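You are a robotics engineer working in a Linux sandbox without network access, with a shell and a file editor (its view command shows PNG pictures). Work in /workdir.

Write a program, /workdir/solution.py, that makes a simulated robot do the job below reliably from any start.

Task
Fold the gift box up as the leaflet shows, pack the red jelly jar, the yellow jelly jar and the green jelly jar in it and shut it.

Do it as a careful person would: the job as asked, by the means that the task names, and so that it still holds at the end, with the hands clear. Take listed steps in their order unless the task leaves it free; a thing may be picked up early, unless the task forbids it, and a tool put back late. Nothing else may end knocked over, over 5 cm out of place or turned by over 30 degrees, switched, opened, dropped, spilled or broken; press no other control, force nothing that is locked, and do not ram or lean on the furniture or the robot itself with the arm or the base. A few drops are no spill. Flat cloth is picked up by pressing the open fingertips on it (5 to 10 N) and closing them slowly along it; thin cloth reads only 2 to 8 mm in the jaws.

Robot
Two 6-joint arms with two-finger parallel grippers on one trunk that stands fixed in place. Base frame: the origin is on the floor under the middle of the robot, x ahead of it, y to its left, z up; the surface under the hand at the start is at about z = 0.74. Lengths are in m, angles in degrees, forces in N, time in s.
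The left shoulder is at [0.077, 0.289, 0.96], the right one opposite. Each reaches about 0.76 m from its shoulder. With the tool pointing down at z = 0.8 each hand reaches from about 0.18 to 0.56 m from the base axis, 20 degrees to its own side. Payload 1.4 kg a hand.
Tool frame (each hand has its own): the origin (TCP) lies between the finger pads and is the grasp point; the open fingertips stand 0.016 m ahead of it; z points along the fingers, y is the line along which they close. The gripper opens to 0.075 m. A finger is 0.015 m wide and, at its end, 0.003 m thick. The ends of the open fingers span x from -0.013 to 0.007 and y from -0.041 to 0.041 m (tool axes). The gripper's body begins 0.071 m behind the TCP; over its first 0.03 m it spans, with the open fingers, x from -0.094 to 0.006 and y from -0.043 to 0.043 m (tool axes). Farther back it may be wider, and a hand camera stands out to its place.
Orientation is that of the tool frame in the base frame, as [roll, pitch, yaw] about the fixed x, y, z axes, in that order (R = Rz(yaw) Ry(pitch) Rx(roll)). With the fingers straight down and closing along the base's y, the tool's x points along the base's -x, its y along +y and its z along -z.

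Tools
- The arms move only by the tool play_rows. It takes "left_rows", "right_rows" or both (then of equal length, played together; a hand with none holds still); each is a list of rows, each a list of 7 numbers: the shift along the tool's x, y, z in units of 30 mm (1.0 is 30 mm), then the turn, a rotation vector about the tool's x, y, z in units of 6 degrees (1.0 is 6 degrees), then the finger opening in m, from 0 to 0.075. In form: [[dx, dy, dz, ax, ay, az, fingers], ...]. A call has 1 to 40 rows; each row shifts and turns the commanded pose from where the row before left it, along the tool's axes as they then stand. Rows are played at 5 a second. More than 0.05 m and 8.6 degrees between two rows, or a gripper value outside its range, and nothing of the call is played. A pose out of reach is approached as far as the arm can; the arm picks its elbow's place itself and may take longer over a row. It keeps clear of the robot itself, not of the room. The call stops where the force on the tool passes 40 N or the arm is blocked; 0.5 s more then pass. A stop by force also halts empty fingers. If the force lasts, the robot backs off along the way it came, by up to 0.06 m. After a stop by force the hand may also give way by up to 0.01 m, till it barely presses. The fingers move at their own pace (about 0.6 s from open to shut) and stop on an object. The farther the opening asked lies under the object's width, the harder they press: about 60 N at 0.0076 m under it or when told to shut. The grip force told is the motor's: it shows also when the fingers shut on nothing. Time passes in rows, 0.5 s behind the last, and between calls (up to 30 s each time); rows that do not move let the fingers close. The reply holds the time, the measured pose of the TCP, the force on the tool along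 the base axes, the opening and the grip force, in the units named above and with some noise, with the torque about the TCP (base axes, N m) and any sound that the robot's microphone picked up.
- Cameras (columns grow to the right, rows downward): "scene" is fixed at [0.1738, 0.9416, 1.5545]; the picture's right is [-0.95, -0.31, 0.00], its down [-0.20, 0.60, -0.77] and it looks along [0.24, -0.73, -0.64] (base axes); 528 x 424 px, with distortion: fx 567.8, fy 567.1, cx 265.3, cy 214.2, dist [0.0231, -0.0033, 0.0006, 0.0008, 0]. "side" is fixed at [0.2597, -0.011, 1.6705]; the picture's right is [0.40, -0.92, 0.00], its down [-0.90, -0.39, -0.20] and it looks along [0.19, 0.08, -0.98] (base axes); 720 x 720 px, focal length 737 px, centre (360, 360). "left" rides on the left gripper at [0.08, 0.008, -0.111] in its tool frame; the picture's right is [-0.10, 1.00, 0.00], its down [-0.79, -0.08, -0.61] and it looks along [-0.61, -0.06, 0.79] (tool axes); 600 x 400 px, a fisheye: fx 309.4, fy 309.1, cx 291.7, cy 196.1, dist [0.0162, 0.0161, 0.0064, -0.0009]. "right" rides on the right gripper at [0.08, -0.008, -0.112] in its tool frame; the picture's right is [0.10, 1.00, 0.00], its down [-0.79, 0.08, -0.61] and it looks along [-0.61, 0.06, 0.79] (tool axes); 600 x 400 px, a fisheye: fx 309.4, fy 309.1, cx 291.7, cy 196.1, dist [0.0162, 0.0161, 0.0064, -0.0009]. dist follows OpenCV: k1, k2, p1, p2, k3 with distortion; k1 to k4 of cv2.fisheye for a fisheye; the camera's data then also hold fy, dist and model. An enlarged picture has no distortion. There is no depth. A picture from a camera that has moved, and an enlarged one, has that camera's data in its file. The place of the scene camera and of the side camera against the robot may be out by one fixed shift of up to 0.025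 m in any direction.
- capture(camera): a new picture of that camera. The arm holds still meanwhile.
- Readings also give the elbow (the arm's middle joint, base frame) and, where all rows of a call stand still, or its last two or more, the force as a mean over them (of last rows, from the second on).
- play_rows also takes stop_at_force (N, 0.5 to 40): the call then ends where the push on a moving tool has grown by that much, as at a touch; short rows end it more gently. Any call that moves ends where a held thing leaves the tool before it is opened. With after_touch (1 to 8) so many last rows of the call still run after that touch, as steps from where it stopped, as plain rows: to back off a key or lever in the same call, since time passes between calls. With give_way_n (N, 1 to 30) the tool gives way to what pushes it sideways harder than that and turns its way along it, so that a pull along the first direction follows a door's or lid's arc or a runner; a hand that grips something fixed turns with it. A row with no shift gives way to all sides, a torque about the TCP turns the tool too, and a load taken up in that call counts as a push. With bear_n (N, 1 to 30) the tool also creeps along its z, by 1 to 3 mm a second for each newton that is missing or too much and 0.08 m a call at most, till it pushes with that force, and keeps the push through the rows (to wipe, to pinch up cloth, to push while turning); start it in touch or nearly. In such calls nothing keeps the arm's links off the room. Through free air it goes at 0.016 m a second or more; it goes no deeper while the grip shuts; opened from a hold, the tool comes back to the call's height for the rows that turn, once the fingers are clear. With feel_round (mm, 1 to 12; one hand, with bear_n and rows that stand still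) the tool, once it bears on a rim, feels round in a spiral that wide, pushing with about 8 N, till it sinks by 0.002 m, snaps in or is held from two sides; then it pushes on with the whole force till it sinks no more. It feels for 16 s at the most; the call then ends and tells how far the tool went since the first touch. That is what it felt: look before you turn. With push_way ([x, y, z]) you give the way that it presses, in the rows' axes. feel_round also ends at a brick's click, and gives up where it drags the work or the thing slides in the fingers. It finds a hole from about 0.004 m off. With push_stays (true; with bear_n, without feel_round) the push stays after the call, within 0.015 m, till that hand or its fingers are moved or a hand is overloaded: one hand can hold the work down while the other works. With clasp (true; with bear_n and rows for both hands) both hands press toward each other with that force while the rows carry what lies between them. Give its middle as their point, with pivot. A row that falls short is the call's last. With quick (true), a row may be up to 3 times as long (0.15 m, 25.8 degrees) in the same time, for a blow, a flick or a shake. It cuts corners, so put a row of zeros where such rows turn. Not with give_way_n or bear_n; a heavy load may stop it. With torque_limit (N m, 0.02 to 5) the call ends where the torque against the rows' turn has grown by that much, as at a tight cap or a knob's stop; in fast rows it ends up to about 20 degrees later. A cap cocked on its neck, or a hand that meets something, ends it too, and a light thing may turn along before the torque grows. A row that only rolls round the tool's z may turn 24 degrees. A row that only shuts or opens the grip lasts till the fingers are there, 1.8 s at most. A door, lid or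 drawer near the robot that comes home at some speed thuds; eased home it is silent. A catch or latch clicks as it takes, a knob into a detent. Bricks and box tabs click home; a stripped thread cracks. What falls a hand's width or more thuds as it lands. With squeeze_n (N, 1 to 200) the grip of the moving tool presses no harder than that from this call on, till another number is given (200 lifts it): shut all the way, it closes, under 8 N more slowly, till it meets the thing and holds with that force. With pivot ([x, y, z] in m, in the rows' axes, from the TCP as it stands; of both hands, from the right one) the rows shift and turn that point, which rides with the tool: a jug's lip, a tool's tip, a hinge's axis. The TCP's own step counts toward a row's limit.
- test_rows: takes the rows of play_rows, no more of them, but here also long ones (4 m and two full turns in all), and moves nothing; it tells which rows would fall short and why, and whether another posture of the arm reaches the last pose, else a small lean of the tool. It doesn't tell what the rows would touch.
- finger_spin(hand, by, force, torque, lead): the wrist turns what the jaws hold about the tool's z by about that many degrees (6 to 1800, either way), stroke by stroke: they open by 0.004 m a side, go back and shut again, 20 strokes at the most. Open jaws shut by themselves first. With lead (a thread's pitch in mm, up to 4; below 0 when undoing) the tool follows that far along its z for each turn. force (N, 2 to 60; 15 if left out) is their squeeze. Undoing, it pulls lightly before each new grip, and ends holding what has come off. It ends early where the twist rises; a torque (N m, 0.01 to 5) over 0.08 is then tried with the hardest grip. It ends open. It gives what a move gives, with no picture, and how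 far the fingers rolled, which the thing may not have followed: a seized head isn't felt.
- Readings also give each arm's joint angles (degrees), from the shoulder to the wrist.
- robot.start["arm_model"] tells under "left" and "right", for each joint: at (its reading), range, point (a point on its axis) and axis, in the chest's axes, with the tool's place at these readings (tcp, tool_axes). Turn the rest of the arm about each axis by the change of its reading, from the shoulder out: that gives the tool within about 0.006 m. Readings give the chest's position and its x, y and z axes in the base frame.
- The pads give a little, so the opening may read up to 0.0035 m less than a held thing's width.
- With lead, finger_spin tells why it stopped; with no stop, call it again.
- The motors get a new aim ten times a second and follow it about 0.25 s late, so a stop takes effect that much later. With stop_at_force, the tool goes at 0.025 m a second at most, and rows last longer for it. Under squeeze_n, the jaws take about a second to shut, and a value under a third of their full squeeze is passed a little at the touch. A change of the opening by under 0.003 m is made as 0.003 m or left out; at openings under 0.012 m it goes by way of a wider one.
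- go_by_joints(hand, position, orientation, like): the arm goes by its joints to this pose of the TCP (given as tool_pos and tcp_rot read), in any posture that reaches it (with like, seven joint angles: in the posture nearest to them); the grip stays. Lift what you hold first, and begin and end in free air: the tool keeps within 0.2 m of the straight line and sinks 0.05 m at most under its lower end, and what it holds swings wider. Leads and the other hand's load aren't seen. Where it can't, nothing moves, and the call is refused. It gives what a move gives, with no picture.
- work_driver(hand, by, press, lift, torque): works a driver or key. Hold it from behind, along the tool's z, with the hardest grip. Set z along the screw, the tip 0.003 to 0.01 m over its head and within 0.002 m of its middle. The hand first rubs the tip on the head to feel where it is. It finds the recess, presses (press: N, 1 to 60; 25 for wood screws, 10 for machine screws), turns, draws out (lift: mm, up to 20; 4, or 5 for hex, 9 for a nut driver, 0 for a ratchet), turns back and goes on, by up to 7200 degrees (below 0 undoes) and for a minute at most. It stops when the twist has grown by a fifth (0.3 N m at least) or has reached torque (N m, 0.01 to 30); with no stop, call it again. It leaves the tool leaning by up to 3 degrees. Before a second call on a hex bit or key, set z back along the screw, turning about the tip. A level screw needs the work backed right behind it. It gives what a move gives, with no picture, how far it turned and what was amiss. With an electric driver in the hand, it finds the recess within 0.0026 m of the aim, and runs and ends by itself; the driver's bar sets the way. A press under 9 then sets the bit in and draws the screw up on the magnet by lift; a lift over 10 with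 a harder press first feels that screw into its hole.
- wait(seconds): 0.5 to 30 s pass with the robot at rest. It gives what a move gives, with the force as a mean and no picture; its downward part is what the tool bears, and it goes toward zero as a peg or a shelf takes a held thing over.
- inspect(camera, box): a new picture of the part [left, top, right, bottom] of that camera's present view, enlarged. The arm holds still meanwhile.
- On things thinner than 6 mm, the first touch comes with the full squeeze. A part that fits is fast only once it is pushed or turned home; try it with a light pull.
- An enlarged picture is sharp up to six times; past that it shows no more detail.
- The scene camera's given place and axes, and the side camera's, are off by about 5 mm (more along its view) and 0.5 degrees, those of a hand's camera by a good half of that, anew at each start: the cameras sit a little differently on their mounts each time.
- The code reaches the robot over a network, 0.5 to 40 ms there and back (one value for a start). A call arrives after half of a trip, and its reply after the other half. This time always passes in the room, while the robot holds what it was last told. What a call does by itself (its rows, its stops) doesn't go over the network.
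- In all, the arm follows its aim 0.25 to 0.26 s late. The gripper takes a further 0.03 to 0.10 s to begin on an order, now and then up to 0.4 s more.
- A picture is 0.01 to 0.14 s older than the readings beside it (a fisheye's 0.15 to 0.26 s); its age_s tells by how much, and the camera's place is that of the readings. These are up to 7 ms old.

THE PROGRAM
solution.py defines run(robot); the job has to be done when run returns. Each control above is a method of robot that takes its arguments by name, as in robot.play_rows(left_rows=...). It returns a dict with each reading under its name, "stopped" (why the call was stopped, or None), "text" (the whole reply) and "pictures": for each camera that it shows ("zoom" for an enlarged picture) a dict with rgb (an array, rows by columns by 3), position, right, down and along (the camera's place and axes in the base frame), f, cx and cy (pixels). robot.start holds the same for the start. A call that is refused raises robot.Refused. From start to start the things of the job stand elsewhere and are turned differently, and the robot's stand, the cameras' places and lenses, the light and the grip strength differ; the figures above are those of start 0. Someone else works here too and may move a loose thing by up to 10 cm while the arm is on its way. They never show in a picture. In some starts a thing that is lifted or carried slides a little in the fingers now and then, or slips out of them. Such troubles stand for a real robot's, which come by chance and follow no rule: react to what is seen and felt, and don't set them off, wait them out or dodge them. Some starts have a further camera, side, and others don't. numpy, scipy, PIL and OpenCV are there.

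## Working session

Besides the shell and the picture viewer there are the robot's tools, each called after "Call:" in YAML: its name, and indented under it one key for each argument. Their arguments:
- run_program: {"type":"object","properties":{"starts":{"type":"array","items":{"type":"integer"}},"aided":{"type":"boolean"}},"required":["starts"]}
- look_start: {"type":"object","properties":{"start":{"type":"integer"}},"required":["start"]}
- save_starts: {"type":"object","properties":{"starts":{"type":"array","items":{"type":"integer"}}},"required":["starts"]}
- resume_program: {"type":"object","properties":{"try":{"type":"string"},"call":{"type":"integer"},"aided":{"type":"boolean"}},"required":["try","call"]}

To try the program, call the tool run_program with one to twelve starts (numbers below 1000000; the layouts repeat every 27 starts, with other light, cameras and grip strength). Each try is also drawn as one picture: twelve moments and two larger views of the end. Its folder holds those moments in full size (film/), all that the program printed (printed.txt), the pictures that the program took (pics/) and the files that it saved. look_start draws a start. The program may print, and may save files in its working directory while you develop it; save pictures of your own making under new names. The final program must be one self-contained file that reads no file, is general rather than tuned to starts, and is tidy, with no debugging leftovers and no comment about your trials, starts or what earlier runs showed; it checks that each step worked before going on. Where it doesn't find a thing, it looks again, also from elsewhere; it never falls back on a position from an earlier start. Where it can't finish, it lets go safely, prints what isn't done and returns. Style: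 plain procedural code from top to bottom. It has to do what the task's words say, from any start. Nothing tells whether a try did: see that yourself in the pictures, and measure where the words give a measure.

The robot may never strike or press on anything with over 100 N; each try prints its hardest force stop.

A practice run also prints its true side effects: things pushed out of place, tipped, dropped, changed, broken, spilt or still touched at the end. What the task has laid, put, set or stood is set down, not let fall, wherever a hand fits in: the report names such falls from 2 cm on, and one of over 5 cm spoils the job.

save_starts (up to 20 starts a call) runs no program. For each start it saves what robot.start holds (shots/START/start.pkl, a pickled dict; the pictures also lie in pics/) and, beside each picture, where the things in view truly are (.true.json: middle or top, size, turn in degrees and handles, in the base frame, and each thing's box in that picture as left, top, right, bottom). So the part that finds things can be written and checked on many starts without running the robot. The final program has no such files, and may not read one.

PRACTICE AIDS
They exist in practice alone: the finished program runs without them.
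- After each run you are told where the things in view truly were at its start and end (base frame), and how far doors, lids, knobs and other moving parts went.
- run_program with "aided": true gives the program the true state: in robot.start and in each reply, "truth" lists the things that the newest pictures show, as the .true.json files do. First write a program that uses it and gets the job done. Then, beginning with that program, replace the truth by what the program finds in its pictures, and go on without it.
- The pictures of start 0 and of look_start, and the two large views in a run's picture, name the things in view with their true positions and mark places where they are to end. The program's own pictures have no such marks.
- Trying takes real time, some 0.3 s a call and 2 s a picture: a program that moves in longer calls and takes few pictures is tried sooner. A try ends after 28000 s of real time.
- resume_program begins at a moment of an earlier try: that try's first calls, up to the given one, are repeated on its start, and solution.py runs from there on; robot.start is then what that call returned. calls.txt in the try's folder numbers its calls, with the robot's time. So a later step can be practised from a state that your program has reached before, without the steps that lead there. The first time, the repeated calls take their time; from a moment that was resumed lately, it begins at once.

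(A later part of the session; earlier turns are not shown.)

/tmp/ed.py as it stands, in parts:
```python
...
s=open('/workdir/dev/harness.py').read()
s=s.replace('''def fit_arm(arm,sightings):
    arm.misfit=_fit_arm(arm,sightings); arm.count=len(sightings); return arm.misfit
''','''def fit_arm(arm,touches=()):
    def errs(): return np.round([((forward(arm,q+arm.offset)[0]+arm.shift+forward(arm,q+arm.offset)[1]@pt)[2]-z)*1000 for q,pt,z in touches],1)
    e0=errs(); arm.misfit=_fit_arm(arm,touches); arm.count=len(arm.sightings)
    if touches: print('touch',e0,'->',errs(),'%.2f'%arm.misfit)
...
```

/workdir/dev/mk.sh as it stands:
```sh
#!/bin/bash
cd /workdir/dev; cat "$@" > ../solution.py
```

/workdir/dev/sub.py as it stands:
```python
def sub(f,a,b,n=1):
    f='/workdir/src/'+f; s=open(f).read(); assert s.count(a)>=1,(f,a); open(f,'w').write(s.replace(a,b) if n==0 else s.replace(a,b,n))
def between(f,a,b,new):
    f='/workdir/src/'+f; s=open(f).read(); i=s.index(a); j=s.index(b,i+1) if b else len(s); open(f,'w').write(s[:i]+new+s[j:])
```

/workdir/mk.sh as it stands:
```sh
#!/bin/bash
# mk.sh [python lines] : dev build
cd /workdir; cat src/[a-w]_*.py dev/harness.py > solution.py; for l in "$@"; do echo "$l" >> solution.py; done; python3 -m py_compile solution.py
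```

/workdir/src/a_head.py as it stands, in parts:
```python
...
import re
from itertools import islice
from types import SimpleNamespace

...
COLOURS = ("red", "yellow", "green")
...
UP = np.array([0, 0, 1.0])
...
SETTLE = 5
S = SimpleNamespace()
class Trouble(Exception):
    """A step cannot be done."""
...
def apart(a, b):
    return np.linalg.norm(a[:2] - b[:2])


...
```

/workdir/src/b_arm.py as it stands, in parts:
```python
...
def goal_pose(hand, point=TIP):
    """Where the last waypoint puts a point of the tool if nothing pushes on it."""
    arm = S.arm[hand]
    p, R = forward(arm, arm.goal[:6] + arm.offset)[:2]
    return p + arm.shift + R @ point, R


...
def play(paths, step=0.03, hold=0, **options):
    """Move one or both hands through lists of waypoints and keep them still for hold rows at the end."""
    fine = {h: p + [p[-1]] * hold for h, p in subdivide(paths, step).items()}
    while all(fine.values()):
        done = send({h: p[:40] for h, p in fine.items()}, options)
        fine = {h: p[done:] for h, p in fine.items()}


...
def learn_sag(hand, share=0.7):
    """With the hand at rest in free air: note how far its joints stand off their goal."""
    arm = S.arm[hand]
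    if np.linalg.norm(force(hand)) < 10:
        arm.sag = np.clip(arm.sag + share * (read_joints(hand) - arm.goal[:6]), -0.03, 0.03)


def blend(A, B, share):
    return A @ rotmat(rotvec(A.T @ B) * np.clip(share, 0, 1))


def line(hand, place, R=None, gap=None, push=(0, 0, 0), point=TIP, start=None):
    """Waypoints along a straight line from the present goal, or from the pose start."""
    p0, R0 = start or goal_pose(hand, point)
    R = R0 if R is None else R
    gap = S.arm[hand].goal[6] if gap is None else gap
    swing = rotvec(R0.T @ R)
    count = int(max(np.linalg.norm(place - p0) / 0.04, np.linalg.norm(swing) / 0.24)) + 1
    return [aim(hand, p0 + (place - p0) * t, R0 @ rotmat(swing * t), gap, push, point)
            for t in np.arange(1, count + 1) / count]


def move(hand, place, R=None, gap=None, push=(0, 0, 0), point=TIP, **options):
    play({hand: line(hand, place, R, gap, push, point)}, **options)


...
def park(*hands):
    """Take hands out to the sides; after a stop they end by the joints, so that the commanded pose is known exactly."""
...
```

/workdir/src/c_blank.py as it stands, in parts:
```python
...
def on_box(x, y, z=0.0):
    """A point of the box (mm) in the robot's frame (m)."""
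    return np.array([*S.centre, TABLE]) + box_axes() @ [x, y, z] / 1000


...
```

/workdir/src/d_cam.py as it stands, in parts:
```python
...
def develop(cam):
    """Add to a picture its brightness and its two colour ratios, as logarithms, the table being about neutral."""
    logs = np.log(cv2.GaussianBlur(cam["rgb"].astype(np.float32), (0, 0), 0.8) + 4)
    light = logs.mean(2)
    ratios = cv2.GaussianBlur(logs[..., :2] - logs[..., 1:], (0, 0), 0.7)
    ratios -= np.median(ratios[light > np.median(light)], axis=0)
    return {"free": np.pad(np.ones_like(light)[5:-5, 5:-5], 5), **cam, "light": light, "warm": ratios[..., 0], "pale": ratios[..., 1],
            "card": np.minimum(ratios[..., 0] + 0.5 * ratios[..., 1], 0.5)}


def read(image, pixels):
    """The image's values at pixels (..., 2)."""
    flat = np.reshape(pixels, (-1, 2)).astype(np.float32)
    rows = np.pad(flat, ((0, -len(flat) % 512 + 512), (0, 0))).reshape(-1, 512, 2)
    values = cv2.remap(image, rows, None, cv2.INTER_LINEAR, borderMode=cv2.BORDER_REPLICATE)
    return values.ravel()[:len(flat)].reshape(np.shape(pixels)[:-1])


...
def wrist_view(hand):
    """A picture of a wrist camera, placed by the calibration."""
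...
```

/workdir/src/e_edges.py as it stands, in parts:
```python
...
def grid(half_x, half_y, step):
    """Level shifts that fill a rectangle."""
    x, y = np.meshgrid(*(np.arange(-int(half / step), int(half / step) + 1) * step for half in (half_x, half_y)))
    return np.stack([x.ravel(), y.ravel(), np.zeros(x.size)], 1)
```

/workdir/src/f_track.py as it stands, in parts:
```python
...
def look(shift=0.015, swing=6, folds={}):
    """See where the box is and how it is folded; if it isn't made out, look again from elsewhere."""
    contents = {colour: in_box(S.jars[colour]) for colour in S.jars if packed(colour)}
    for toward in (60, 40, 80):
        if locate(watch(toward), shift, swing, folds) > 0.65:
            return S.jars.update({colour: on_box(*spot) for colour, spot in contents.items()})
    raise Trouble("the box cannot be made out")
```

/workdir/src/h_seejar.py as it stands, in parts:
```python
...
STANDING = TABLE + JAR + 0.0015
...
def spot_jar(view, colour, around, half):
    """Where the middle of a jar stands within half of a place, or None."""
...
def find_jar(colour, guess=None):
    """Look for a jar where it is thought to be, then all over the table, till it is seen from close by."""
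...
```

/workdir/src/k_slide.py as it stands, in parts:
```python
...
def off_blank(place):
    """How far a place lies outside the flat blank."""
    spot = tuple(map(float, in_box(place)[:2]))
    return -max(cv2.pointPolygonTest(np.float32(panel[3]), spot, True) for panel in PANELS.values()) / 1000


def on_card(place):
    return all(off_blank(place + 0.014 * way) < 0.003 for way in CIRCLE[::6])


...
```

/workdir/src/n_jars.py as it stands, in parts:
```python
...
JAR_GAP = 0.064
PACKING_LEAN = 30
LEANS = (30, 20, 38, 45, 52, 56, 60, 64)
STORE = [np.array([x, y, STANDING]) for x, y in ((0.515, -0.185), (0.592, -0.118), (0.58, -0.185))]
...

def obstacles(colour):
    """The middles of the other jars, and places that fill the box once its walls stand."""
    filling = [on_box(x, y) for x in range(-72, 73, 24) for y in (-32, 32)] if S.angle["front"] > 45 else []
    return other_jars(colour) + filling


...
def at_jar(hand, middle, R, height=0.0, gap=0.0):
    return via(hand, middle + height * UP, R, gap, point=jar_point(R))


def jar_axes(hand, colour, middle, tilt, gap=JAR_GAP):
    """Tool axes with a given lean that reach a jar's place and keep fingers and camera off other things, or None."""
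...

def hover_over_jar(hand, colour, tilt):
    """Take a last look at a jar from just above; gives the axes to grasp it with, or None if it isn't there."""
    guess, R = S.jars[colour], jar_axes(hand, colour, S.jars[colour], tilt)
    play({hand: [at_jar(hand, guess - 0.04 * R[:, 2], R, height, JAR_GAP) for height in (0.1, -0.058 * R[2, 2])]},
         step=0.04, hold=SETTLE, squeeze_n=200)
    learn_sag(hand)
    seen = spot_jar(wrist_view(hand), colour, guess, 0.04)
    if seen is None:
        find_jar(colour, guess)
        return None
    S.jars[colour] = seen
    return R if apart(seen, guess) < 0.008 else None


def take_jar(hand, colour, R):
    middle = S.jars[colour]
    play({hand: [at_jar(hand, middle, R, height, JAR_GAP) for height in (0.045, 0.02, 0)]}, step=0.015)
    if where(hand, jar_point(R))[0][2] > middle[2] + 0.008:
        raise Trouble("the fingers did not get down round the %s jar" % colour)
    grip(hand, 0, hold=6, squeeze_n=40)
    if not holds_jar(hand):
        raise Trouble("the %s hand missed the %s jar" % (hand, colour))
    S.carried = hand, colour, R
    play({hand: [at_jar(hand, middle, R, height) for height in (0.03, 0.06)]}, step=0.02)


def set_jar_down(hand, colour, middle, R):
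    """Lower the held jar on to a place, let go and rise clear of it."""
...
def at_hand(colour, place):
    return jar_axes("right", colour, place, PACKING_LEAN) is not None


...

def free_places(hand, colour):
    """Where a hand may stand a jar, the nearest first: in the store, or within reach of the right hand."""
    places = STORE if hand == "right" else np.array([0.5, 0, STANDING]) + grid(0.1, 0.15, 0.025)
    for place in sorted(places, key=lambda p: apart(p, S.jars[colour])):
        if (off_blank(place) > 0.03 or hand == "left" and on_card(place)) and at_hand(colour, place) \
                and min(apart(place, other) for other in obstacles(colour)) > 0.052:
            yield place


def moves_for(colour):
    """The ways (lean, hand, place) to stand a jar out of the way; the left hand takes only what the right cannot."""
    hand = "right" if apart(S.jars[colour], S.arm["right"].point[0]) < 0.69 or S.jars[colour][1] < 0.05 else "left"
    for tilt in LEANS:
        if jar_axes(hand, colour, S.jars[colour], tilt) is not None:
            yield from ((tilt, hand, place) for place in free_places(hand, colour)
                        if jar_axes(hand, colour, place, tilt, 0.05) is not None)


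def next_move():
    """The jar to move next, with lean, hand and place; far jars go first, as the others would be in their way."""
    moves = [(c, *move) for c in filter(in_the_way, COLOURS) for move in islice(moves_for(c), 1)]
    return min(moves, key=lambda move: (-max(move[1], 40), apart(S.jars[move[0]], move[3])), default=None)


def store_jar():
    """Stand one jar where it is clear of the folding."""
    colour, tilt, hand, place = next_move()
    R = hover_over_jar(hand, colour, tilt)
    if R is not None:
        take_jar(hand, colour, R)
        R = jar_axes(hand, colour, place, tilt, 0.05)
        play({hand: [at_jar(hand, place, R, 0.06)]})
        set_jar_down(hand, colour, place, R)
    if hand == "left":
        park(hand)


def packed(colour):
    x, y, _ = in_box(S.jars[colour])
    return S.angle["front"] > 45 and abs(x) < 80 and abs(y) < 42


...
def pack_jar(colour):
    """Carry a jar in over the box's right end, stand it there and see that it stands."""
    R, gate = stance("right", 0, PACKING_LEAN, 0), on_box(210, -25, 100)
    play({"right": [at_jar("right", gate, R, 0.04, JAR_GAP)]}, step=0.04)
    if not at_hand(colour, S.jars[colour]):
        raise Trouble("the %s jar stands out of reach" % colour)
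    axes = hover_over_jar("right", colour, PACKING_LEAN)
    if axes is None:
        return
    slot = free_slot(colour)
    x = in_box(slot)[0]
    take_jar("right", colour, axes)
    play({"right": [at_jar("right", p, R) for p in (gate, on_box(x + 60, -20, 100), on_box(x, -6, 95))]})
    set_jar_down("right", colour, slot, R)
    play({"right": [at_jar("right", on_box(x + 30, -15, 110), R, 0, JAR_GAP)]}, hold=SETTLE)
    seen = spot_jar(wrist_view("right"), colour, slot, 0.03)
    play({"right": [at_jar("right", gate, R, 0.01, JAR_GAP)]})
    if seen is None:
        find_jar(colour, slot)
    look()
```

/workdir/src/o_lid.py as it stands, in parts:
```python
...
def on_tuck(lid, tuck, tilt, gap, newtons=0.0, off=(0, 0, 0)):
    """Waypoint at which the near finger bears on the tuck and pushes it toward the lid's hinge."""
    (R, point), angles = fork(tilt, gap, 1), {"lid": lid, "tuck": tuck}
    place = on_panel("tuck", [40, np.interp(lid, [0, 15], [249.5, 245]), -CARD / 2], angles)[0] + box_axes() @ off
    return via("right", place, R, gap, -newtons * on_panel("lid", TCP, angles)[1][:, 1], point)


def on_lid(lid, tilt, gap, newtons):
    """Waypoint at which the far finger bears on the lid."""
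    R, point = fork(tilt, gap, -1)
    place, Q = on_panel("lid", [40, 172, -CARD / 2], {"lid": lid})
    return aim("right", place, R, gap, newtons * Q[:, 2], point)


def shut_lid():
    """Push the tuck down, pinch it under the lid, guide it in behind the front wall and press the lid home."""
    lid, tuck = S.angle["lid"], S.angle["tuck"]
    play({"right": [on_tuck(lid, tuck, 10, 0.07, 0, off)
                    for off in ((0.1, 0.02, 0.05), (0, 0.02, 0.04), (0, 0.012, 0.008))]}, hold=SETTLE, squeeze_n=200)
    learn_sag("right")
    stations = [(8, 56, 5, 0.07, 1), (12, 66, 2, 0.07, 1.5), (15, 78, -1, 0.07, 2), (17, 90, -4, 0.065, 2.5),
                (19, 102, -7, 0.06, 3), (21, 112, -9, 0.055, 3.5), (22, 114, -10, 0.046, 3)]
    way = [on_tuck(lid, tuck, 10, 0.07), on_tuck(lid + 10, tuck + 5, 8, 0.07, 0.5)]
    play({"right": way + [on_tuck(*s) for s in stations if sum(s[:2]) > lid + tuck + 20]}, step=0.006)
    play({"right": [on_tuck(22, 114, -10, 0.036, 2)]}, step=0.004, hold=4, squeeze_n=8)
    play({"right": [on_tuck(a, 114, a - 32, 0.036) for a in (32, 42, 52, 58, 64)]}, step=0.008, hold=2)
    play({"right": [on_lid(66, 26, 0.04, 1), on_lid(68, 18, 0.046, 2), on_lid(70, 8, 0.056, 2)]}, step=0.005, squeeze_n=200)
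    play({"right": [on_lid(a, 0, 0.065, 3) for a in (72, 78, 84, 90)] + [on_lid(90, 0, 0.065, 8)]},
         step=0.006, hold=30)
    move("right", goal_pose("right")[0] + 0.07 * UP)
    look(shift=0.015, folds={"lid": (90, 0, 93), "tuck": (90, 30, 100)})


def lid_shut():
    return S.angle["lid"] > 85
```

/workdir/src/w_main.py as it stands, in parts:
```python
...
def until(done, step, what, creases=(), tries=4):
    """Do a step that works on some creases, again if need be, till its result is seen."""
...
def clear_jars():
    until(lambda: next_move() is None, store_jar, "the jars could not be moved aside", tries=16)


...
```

```bash
cd /workdir && python3 - <<'E'
exec(open('/workdir/dev/sub.py').read())
between('b_arm.py','def blend(A, B, share):','def line(hand','')
sub('d_cam.py','''    return {"free": np.pad(np.ones_like(light)[5:-5, 5:-5], 5), **cam, "light": light, "warm": ratios[..., 0], "pale": ratios[..., 1],
            "card": np.minimum(ratios[..., 0] + 0.5 * ratios[..., 1], 0.5)}''','''    warm, pale = ratios[..., 0], ratios[..., 1]
    return {"free": np.pad(np.ones_like(light)[5:-5, 5:-5], 5), **cam, "light": light, "warm": warm, "pale": pale,
            "card": np.minimum(warm + 0.5 * pale, 0.5)}''')
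# jars
sub('n_jars.py','''def obstacles(colour):
    """The middles of the other jars, and places that fill the box once its walls stand."""
    filling = [on_box(x, y) for x in range(-72, 73, 24) for y in (-32, 32)] if S.angle["front"] > 45 else []
''','''def walls_up():
    return S.angle["front"] > 45


def obstacles(colour):
    """The middles of the other jars, and places that fill the box once its walls stand."""
    filling = [on_box(x, y) for x in range(-72, 73, 24) for y in (-32, 32)] if walls_up() else []
''')
sub('n_jars.py','return S.angle["front"] > 45 and abs(x)','return walls_up() and abs(x)')
between('n_jars.py','def hover_over_jar(','def take_jar(','''def hover_over_jar(hand, colour, R):
    """Take a last look at a jar from just above; tells whether it stands where it was thought to."""
    guess = S.jars[colour]
    play({hand: [at_jar(hand, guess - 0.04 * R[:, 2], R, height, JAR_GAP) for height in (0.1, -0.058 * R[2, 2])]},
         step=0.04, hold=SETTLE, squeeze_n=200)
    learn_sag(hand)
    seen = spot_jar(wrist_view(hand), colour, guess, 0.04)
    if seen is None:
        find_jar(colour, guess)
        return False
    S.jars[colour] = seen
    return apart(seen, guess) < 0.008


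''')
between('n_jars.py','def free_places(','def packed(','''def free_places(hand, colour):
    """Where a hand may stand a jar, the nearest first: in the store, or within reach of the right hand."""
    places = STORE if hand == "right" else np.array([0.5, 0, STANDING]) + grid(0.1, 0.15, 0.025)
    for place in sorted(places, key=lambda p: apart(p, S.jars[colour])):
        level = walls_up() or off_blank(place) > 0.03 or hand == "left" and on_card(place)
        if level and at_hand(colour, place) and min(apart(place, other) for other in obstacles(colour)) > 0.052:
            yield place


def move_for(colour):
    """How to stand a jar out of the way, or None; the left hand takes only what the right cannot reach."""
    here = S.jars[colour]
    hand = "right" if apart(here, S.arm["right"].point[0]) < 0.69 or here[1] < 0.05 else "left"
    for tilt in LEANS:
        taking = jar_axes(hand, colour, here, tilt)
        for place in () if taking is None else free_places(hand, colour):
            putting = jar_axes(hand, colour, place, tilt, 0.05)
            if putting is not None:
                return SimpleNamespace(colour=colour, hand=hand, tilt=tilt, place=place, taking=taking, putting=putting)


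def next_move():
    """The move to make next, or None; far jars go first, as the others would be in their way."""
    moves = filter(None, map(move_for, filter(in_the_way, COLOURS)))
    return min(moves, key=lambda move: (-max(move.tilt, 40), apart(S.jars[move.colour], move.place)), default=None)


def store_jar(move):
    """Stand one jar where it is clear of the folding and within easy reach."""
    if move is None:
        raise Trouble("a jar stands out of reach")
    if hover_over_jar(move.hand, move.colour, move.taking):
        take_jar(move.hand, move.colour, move.taking)
        play({move.hand: [at_jar(move.hand, move.place, move.putting, 0.06)]})
        set_jar_down(move.hand, move.colour, move.place, move.putting)
    if move.hand == "left":
        park("left")


''')
sub('n_jars.py','''    if not at_hand(colour, S.jars[colour]):
        raise Trouble("the %s jar stands out of reach" % colour)
    axes = hover_over_jar("right", colour, PACKING_LEAN)
    if axes is None:
        return
''','''    axes = jar_axes("right", colour, S.jars[colour], PACKING_LEAN)
    if axes is None:
        return store_jar(move_for(colour))
    if not hover_over_jar("right", colour, axes):
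        return
''')
sub('w_main.py','until(lambda: next_move() is None, store_jar, "the jars could not be moved aside", tries=16)','until(lambda: next_move() is None, lambda: store_jar(next_move()), "the jars could not be moved aside", tries=16)')
sub('a_head.py','from itertools import islice\n','')
# lid
between('o_lid.py','def shut_lid():','def lid_shut():','''def guide_tuck():
    """Push the tuck down, pinch it under the lid and lead it in behind the front wall."""
    lid, tuck = S.angle["lid"], S.angle["tuck"]
    play({"right": [on_tuck(lid, tuck, 10, 0.07, 0, off)
                    for off in ((0.1, 0.02, 0.05), (0, 0.02, 0.04), (0, 0.012, 0.008))]}, hold=SETTLE, squeeze_n=200)
    learn_sag("right")
    stations = [(8, 56, 5, 0.07, 1), (12, 66, 2, 0.07, 1.5), (15, 78, -1, 0.07, 2), (17, 90, -4, 0.065, 2.5),
                (19, 102, -7, 0.06, 3), (21, 112, -9, 0.055, 3.5), (22, 114, -10, 0.046, 3)]
    way = [on_tuck(lid, tuck, 10, 0.07), on_tuck(lid + 10, tuck + 5, 8, 0.07, 0.5)]
    play({"right": way + [on_tuck(*s) for s in stations if sum(s[:2]) > lid + tuck + 20]}, step=0.006)
    play({"right": [on_tuck(22, 114, -10, 0.036, 2)]}, step=0.004, hold=4, squeeze_n=8)
    play({"right": [on_tuck(a, 114, a - 32, 0.036) for a in (32, 42, 52, 58, 64)]}, step=0.008, hold=2)
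    play({"right": [on_lid(66, 26, 0.04, 1), on_lid(68, 18, 0.046, 2), on_lid(70, 8, 0.056, 2)]},
         step=0.005, squeeze_n=200)


def shut_lid():
    """Get the tuck in behind the front wall, unless it is there already, and press the lid home."""
    if S.angle["lid"] < 58:
        guide_tuck()
    else:
        play({"right": [on_lid(a, 0, 0.065, 0) for a in (20, 55)]}, step=0.02, squeeze_n=200)
    play({"right": [on_lid(a, 0, 0.065, 3) for a in (72, 78, 84, 90)] + [on_lid(90, 0, 0.065, 8)]},
         step=0.006, hold=30)
    move("right", goal_pose("right")[0] + 0.07 * UP)
    look(shift=0.015, folds={"lid": (90, 0, 93), "tuck": (90, 30, 100)})


''')
E
grep -n islice src/*; ./mk.sh "CFG.stop=lambda: S.angle['front']>8" "
_crimp=crimp
def crimp(*a):
    CFG.log=True
    try: _crimp(*a)
    finally: CFG.log=False"
```

```text
(no output)
```

Call:
run_program:
  starts: [275,288]
  aided: true

```text
start 275: the program ran to its end; ended at 439 s after 271 calls; force stops 0; side effects: none; picture: runs/124_start275/film.png
truly, at the start (base frame, m): gift box middle [0.433, 0.043, 0.741], turned -86.0 degrees; red jelly jar middle [0.265, -0.132, 0.761], turned -5.0 degrees; gift box inside top [0.437, 0.044, 0.742], turned -86.0 degrees; yellow jelly jar middle [0.517, -0.223, 0.761], turned -99.0 degrees; green jelly jar middle [0.581, -0.099, 0.761], turned 67.0 degrees; gift box left front ear middle [0.347, 0.148, 0.741], turned to -0.0 degrees (shut 90.0, open 0.0); gift box front wall middle [0.353, 0.038, 0.741], turned to -0.0 degrees (shut 90.0, open 0.0); gift box left outer wall middle [0.424, 0.163, 0.741], turned to -0.0 degrees (shut 90.0, open 0.0); gift box right inner wall middle [0.445, -0.138, 0.741], turned to -0.0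 degrees (shut 90.0, open 0.0); gift box right front ear middle [0.362, -0.073, 0.741], turned to -0.0 degrees (shut 90.0, open 0.0); gift box left wall top middle [0.422, 0.194, 0.741], turned to 0.1 degrees (shut 90.0, open 0.0); gift box right wall top middle [0.443, -0.108, 0.741], turned to -0.0 degrees (shut 90.0, open 0.0); gift box left inner wall middle [0.42, 0.225, 0.741], turned to 0.1 degrees (shut 90.0, open 0.0); gift box right outer wall middle [0.441, -0.076, 0.741], turned to 0.0 degrees (shut 90.0, open 0.0); gift box left back ear middle [0.503, 0.159, 0.741], turned to 0.0 degrees (shut 90.0, open 0.0); gift box back wall middle [0.512, 0.049, 0.741], turned to -0.0 degrees (shut 90.0, open 0.0)
truly, at the end (base frame, m): gift box middle [0.429, 0.061, 0.741], turned -3.0 degrees; red jelly jar middle [0.516, -0.177, 0.761], turned -60.0 degrees; gift box inside top [0.429, 0.065, 0.742], turned -3.0 degrees; yellow jelly jar middle [0.581, -0.177, 0.761], turned -96.0 degrees; green jelly jar middle [0.595, -0.113, 0.761], turned 65.0 degrees; gift box left lid wing middle [0.333, 0.226, 0.741], turned to 0.7 degrees (shut 90.0, open 0.0); gift box tuck flap middle [0.441, 0.294, 0.748], turned to 15.4 degrees (shut 90.0, open 0.0); gift box lid middle [0.437, 0.219, 0.741], turned to -0.0 degrees (shut 90.0, open 0.0); gift box left back ear middle [0.323, 0.144, 0.741], turned to 0.6 degrees (shut 90.0, open 0.0); gift box back wall middle [0.433, 0.141, 0.741], turned to -0.0 degrees (shut 90.0, open 0.0); gift box left inner wall middle [0.248, 0.07, 0.741], turned to 0.1 degrees (shut 90.0, open 0.0); gift box left wall top middle [0.278, 0.068, 0.741], turned to 0.1 degrees (shut 90.0, open 0.0); gift box right lid wing middle [0.541,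 0.215, 0.741], turned to 0.9 degrees (shut 90.0, open 0.0); gift box left outer wall middle [0.309, 0.067, 0.741], turned to 0.1 degrees (shut 90.0, open 0.0); cross bar middle [0.408, 0.739, 0.748], turned 0.0 degrees
truly, parts that move: gift box left front ear turns from 90 (shut) to 0 (open) degrees: -0 at the start, -0 to 0.4 on the way, 0.3 at the end; gift box front wall turns from 90 (shut) to 0 (open) degrees: -0 at the start, -0 to 42.5 on the way, 17.1 at the end; gift box left outer wall turns from 90 (shut) to 0 (open) degrees: -0 at the start, -0 to 0.2 on the way, 0.1 at the end; gift box right inner wall turns from 90 (shut) to 0 (open) degrees: -0 at the start, -0 to 0.1 on the way, 0.1 at the end; gift box right front ear turns from 90 (shut) to 0 (open) degrees: -0 at the start, -0 to 0.3 on the way, 0.3 at the end; gift box left wall top turns from 90 (shut) to 0 (open) degrees: 0.1 at the start, 0.1 to 0.1 on the way, 0.1 at the end; gift box right wall top turns from 90 (shut) to 0 (open) degrees: -0 at the start, -0 to 0.3 on the way, 0 at the end; gift box left inner wall turns from 90 (shut) to 0 (open) degrees: 0.1 at the start, 0 to 0.1 on the way, 0.1 at the end
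2. 5.] F[ 1. -0. -1.] o65.3
      242 watch:770 l [-88. 167. 233.] lag[ 0.  2. -1.] F[ 1. -0. -0.] o74.5 r [ -78. -119.  237.] lag[-1.  2.  3.] F[-0. -1.  0.] o74.8
      245 park:346 l [-173.  353.  237.] lag[-3.  1.  2.] F[0. 0. 0.] o0.0 r [-141. -447.  237.] lag[-4.  1.  2.] F[ 1. -0. -0.] o0.0
#20 crimp tuck=15 | c [425.  41.] -2.6 |  | err [0.4 0.4] -0.0  sh 0.98 
      @245 t389
      246 hover:324 l [-43. -81.  60.] lag[ 5. -2. -0.] F[-2.  3.  1.] o75.1
      247 hover:325 l [-47. -79.   5.] lag[ 1. -0. -1.] F[ 1. -0.  0.] o75.1
      248 land:335 l [-48. -77.   1.] lag[0. 1. 3.] F[ 2. -1.  8.] o74.8
      249 crimp:1139 l [-48. -77.   1.] lag[-4. -3. 13.] F[ 0. -0. 16.] o74.8
      250 crimp:1140 l [-47. -77.   2.] lag[-3. -3. 13.] F[ 2. -3. 18.] o62.9
      251 crimp:1143 l [-48. -76.   2.] lag[-9.  7. 19.] F[ 1. -2. 25.] o62.9
      252 crimp:1144 l [-47. -71.  20.] lag[  6. -28.  30.] F[ 0. -4. 15.] o54.7
      253 crimp:1147 l [-41. -71.  27.] lag[ 6. -0.  4.] F[-1. -1. -0.] o71.4
      254 crimp:1148 l [-46. -69.  94.] lag[2. 2. 3.] F[ 0. -0. -1.] o71.4
      255 watch:770 l [-93. 168. 236.] lag[-3.  3.  2.] F[1. 0. 1.] o74.5 r [ -77. -121.  239.] lag[-1.  1.  5.] F[-1.  1.  0.] o75.1
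      258 park:346 l [-175.  354.  238.] lag[-3.  2.  3.] F[-1. -0. -1.] o0.0 r [-138. -450.  234.] lag[-3. -2. -1.] F[ 0.  0. -0.] o0.0
#21 crimp fr=6 | c [428.  51.] -3.1 |  | err [0.8 0.3] 0.0  sh 0.98 
      @258 t414
      259 hover:324 l [-40. -79.  65.] lag[ 8. -1.  4.] F[-1.  2.  1.] o75.1
      260 hover:325 l [-46. -76.   4.] lag[ 2.  3. -2.] F[-0. -1.  0.] o75.1
      261 land:335 l [-46. -78.   2.] lag[2. 0. 3.] F[-0.  1.  3.] o74.8
      262 crimp:1139 l [-46. -78.   2.] lag[-4. -3. 13.] F[-2.  3. 14.] o74.8
      263 crimp:1140 l [-45. -77.   2.] lag[-3. -2. 13.] F[-1. -0. 14.] o63.6
      264 crimp:1143 l [-47. -78.   2.] lag[-10.   7.  18.] F[ 1. -1. 23.] o63.6
      265 crimp:1144 l [-44. -71.  20.] lag[  6. -26.  29.] F[ 1. -3. 16.] o54.4
      266 crimp:1147 l [-38. -73.  31.] lag[ 7. -1.  7.] F[ 0. -0. -0.] o72.1
      267 crimp:1148 l [-45. -72.  97.] lag[ 0. -0.  5.] F[-0.  0. -1.] o72.1
      268 watch:770 l [-95. 167. 234.] lag[-5.  3. -0.] F[-0.  0. -1.] o75.1 r [ -74. -121.  239.] lag[1. 2. 5.] F[-0. -1. -1.] o75.1
      271 park:346 l [-180.  340.  238.] lag[-3.  0.  3.] F[-1. -0. -1.] o0.0 r [-140. -459.  237.] lag[-6. -0.  2.] F[-0. -0.  0.] o0.0
#22 crimp fr=17 | c [430.  57.] -3.3 |  | err [-0.1  0. ] -0.1  sh 0.97 
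      @271 t439

start 288: the program ran to its end; ended at 416 s after 257 calls; force stops 0; side effects: none; picture: runs/124_start288/film.png
truly, at the start (base frame, m): gift box middle [0.446, 0.103, 0.741], turned -112.0 degrees; red jelly jar middle [0.353, -0.189, 0.761], turned 41.0 degrees; gift box inside top [0.45, 0.102, 0.742], turned -112.0 degrees; yellow jelly jar middle [0.648, -0.108, 0.761], turned -123.0 degrees; green jelly jar middle [0.451, -0.12, 0.761], turned 62.0 degrees; gift box right front ear middle [0.332, 0.03, 0.741], turned to -0.0 degrees (shut 90.0, open 0.0); gift box front wall middle [0.372, 0.133, 0.741], turned to -0.0 degrees (shut 90.0, open 0.0); gift box right outer wall middle [0.401, -0.008, 0.741], turned to 0.0 degrees (shut 90.0, open 0.0); gift box right wall top middle [0.389, -0.037, 0.741], turned to -0.0 degrees (shut 90.0, open 0.0); gift box right inner wall middle [0.378, -0.065, 0.741], turned to -0.0 degrees (shut 90.0, open 0.0); gift box left front ear middle [0.415, 0.235, 0.741], turned to -0.0 degrees (shut 90.0, open 0.0); gift box right back ear middle [0.477, -0.029, 0.741], turned to -0.0 degrees (shut 90.0, open 0.0); gift box back wall middle [0.52, 0.073, 0.741], turned to 0.0 degrees (shut 90.0, open 0.0); gift box left outer wall middle [0.491, 0.214, 0.741], turned to 0.0 degrees (shut 90.0, open 0.0); gift box left wall top middle [0.503, 0.243, 0.741], turned to -0.0 degrees (shut 90.0, open 0.0); gift box left back ear middle [0.56, 0.176, 0.741], turned to -0.0 degrees (shut 90.0, open 0.0)
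truly, at the end (base frame, m): gift box middle [0.422, 0.046, 0.741], turned -4.0 degrees; red jelly jar middle [0.574, -0.182, 0.761], turned 33.0 degrees; gift box inside top [0.422, 0.05, 0.742], turned -4.0 degrees; yellow jelly jar middle [0.588, -0.116, 0.761], turned -106.0 degrees; green jelly jar middle [0.508, -0.182, 0.761], turned 52.0 degrees; gift box left lid wing middle [0.329, 0.213, 0.741], turned to 0.4 degrees (shut 90.0, open 0.0); gift box tuck flap middle [0.438, 0.279, 0.747], turned to 13.9 degrees (shut 90.0, open 0.0); gift box lid middle [0.433, 0.205, 0.741], turned to -0.1 degrees (shut 90.0, open 0.0); gift box left back ear middle [0.317, 0.132, 0.741], turned to 0.4 degrees (shut 90.0, open 0.0); gift box back wall middle [0.427, 0.126, 0.741], turned to 0.0 degrees (shut 90.0, open 0.0); gift box right lid wing middle [0.537, 0.198, 0.741], turned to 0.3 degrees (shut 90.0, open 0.0); cross bar middle [0.458, 0.689, 0.748], turned 0.0 degrees; gift box left inner wall middle [0.24, 0.059, 0.741], turned to -0.0 degrees (shut 90.0, open 0.0); gift box left wall top middle [0.271, 0.057, 0.741], turned to 0.5 degrees (shut 90.0, open 0.0); gift box left outer wall middle [0.302, 0.055, 0.741], turned to 0.1 degrees (shut 90.0, open 0.0); gift box left front ear middle [0.306, -0.023, 0.746], turned to 0.3 degrees (shut 90.0, open 0.0)
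truly, parts that move: gift box right front ear turns from 90 (shut) to 0 (open) degrees: -0 at the start, -0 to 0.2 on the way, 0.2 at the end; gift box front wall turns from 90 (shut) to 0 (open) degrees: -0 at the start, -0 to 11.1 on the way, 11.1 at the end; gift box right outer wall turns from 90 (shut) to 0 (open) degrees: 0 at the start, 0 to 0.1 on the way, 0 at the end; gift box right wall top turns from 90 (shut) to 0 (open) degrees: -0 at the start, -0 to 0.4 on the way, 0.2 at the end; gift box right inner wall turns from 90 (shut) to 0 (open) degrees: -0 at the start, -0 to -0 on the way, -0 at the end; gift box left front ear turns from 90 (shut) to 0 (open) degrees: -0 at the start, -0 to 0.3 on the way, 0.3 at the end; gift box right back ear turns from 90 (shut) to 0 (open) degrees: -0 at the start, -0.1 to 0.3 on the way, 0.3 at the end; gift box back wall turns from 90 (shut) to 0 (open) degrees: 0 at the start, -0.2 to 0 on the way, 0 at the end
0.97 
      @186 t295
#15 turn_blank  | c [430.  49.] -20.1 |  | err [-1.5  0.8] 0.3  sh 0.97 
      @201 t320
#16 shift_blank  | c [413.  44.] -20.7 |  | err [-1.   0.6] 0.2  sh 0.98 
      @214 t342
#17 turn_blank  | c [423.  42.] -4.4 |  | err [-0.9  0.5] 0.4  sh 0.97 
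      @230 t366
      @230 t366
      231 hover:324 l [-19. 236.  61.] lag[ 1. -0.  0.] F[-2. -0.  0.] o75.0
      232 hover:325 l [-22. 236.   3.] lag[-2. -0. -3.] F[0. 0. 0.] o75.0
      233 land:335 l [-20. 235.  -0.] lag[-0. -1.  1.] F[-1. -0. -0.] o75.0
      234 land:335 l [-20. 235.  -1.] lag[ 0. -1.  3.] F[-2. -1.  6.] o74.8
      235 crimp:1139 l [-20. 235.  -1.] lag[-4. -2.  9.] F[-1.  1. 14.] o74.8
      236 crimp:1140 l [-20. 235.  -1.] lag[-4. -1.  9.] F[ 2.  3. 16.] o59.2
      237 crimp:1143 l [-20. 235.   0.] lag[-6. -9. 14.] F[ 2.  1. 24.] o59.2
      238 crimp:1144 l [-20. 229.  18.] lag[-11.  21.  27.] F[ 0.  1. 13.] o49.5
      239 crimp:1147 l [-17. 230.  27.] lag[3. 0. 7.] F[ 2. -0. -1.] o65.8
      240 crimp:1148 l [-16. 228.  93.] lag[ 4. -1.  5.] F[-0.  0. -0.] o65.8
      241 watch:770 l [-93. 162. 235.] lag[-0. -0.  1.] F[ 0. -0. -1.] o74.8 r [ -73. -121.  237.] lag[-1.  3.  3.] F[-0. -0. -1.] o74.6
      244 park:346 l [-181.  347.  239.] lag[-4.  1.  4.] F[-1. -0. -1.] o0.0 r [-124. -451.  234.] lag[-3.  2. -1.] F[ 1.  0. -1.] o0.0
#18 crimp tuck=14 | c [424.  40.] -4.5 |  | err [-0.6  0.8] 0.3  sh 0.97 
      @244 t390
      245 hover:324 l [-46. -78.  62.] lag[2. 0. 1.] F[-2.  2.  0.] o75.0
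      246 hover:325 l [-48. -77.   7.] lag[-0.  1.  2.] F[ 0. -0.  0.] o75.0
      247 land:335 l [-48. -78.   2.] lag[-0.  0.  3.] F[ 1. -0.  6.] o74.8
      248 crimp:1139 l [-49. -79.   2.] lag[-5. -4. 13.] F[ 1.  0. 16.] o74.8
      249 crimp:1140 l [-47. -79.   2.] lag[-3. -4. 13.] F[ 2. -3. 17.] o64.5
      250 crimp:1143 l [-49. -82.   2.] lag[-10.   5.  19.] F[-2.  2. 22.] o63.8
      251 crimp:1144 l [-44. -75.  20.] lag[  8. -28.  29.] F[ 0. -4. 14.] o53.5
      252 crimp:1147 l [-38. -77.  30.] lag[ 9. -3.  6.] F[ 0. -0. -0.] o71.5
      253 crimp:1148 l [-45. -75.  96.] lag[ 2. -1.  5.] F[-0. -0. -1.] o71.5
      254 watch:770 l [-90. 165. 235.] lag[3. 3. 1.] F[-0. -0.  0.] o74.4 r [ -70. -125.  240.] lag[ 2. -0.  6.] F[-1. -0.  0.] o75.0
      257 park:346 l [-180.  351.  240.] lag[-0.  4.  5.] F[-1. -1. -1.] o0.0 r [-121. -450.  232.] lag[-1.  1. -3.] F[ 2. -1.  0.] o0.0
#19 crimp fr=11 | c [426.  44.] -4.3 |  | err [-1.1  0.4] 0.1  sh 0.96 
      @257 t416
```

```bash
cd /workdir && for s in 275 288; do n=$(grep -n go_by runs/123_start$s/calls.txt | sed -n 3p | cut -d: -f1); sed -n "$((n-16)),$((n+1))p" runs/123_start$s/calls.txt | awk '{printf "%s:%s:%s ",$1,$2,substr($4,1,2)}'; echo; done; grep -h -B3 "passed its limit\|40 N" runs/10[0-9]*/printed.txt runs/11*/printed.txt | grep "   !" | cut -c1-120
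```

```text
198:307.4:pl 199:311.7:pl 200:311.8:ca 201:311.8:ca 202:314.3:pl 203:316.8:pl 204:319.1:pl 205:320.0:pl 206:320.7:pl 207:321.6:pl 208:322.8:pl 209:323.6:pl 210:325.1:pl 211:325.9:pl 212:327.9:pl 213:329.6:pl 214:330.3:go 215:331.0:go 
227:359.1:pl 228:360.5:pl 229:365.0:pl 230:365.1:ca 231:365.1:ca 232:367.7:pl 233:371.4:pl 234:373.7:pl 235:374.7:pl 236:375.8:pl 237:376.7:pl 238:377.5:pl 239:378.8:pl 240:379.7:pl 241:381.7:pl 242:385.0:pl 243:385.8:go 244:386.5:go 
   ! 371 close_sides:1754/roll_side:1952/roll_side:1351/clinch:1363 ['stopped in row 2 (right hand): the force on the to
   ! 401 close_sides:1754/roll_side:1952/roll_side:1351/clinch:1363 ['stopped in row 6 (right hand): the force on the to
   ! 432 close_sides:1754/roll_side:1952/roll_side:1351/clinch:1363 ['stopped in row 2 (right hand): the force on the to
   ! 463 close_sides:1754/roll_side:1952/roll_side:1351/clinch:1363 ['stopped in row 4 (right hand): the force on the to
   ! 424 close_sides:1764/roll_side:1962/roll_side:1360 ['stopped in row 33 (left hand): the force on the tool passed it
   ! 300 close_sides:1759/fold_ears:1300/fold_flap:1290 ['stopped in row 26 (right hand): the force on the tool passed i
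   ! 345 close_sides:1759/fold_ears:1300/fold_flap:1290 ['stopped in row 29 (right hand): the force on the tool passed i
   ! 316 close_sides:1759/fold_ears:1300/fold_flap:1290 ['stopped in row 25 (right hand): the force on the tool passed i
   ! 537 close_sides:1764/roll_side:1361/clinch:1373 ['stopped in row 6 (left hand): the force on the tool passed its li
   ! 403 close_sides:1764/roll_side:1360 ['stopped in row 36 (left hand): the force on the tool passed its limit at 41 N
   ! 404 close_sides:1764/take_stock:1687/come_clear:1679/let_go:1669 ['stopped in row 1 (left hand): the held thing lef
   ! 430 close_sides:1764/roll_side:1360 ['stopped in row 36 (left hand): the force on the tool passed its limit at 42 N
   ! 316 close_sides:1759/fold_ears:1300/fold_flap:1290 ['stopped in row 25 (right hand): the force on the tool passed i
   ! 311 lose_sides:1759/fold_ears:1300/fold_flap:1968/fold_flap:1290 ['stopped in row 2 (right hand): the force on the 
   ! 210 raise_walls:1752/prepare_walls:1745/crimp:1135 ['stopped in row 1 (left hand): the force on the tool passed its
   ! 203 raise_walls:1752/prepare_walls:1745/crimp:1135 ['stopped in row 1 (left hand): the force on the tool passed its
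   ! 492 x:2011/roll_side:1395 ['stopped in row 1 (left hand): the force on the tool passed its limit at 40 N (the readi
```

```bash
cd /workdir && ./mk.sh
```

```text
(no output)
```

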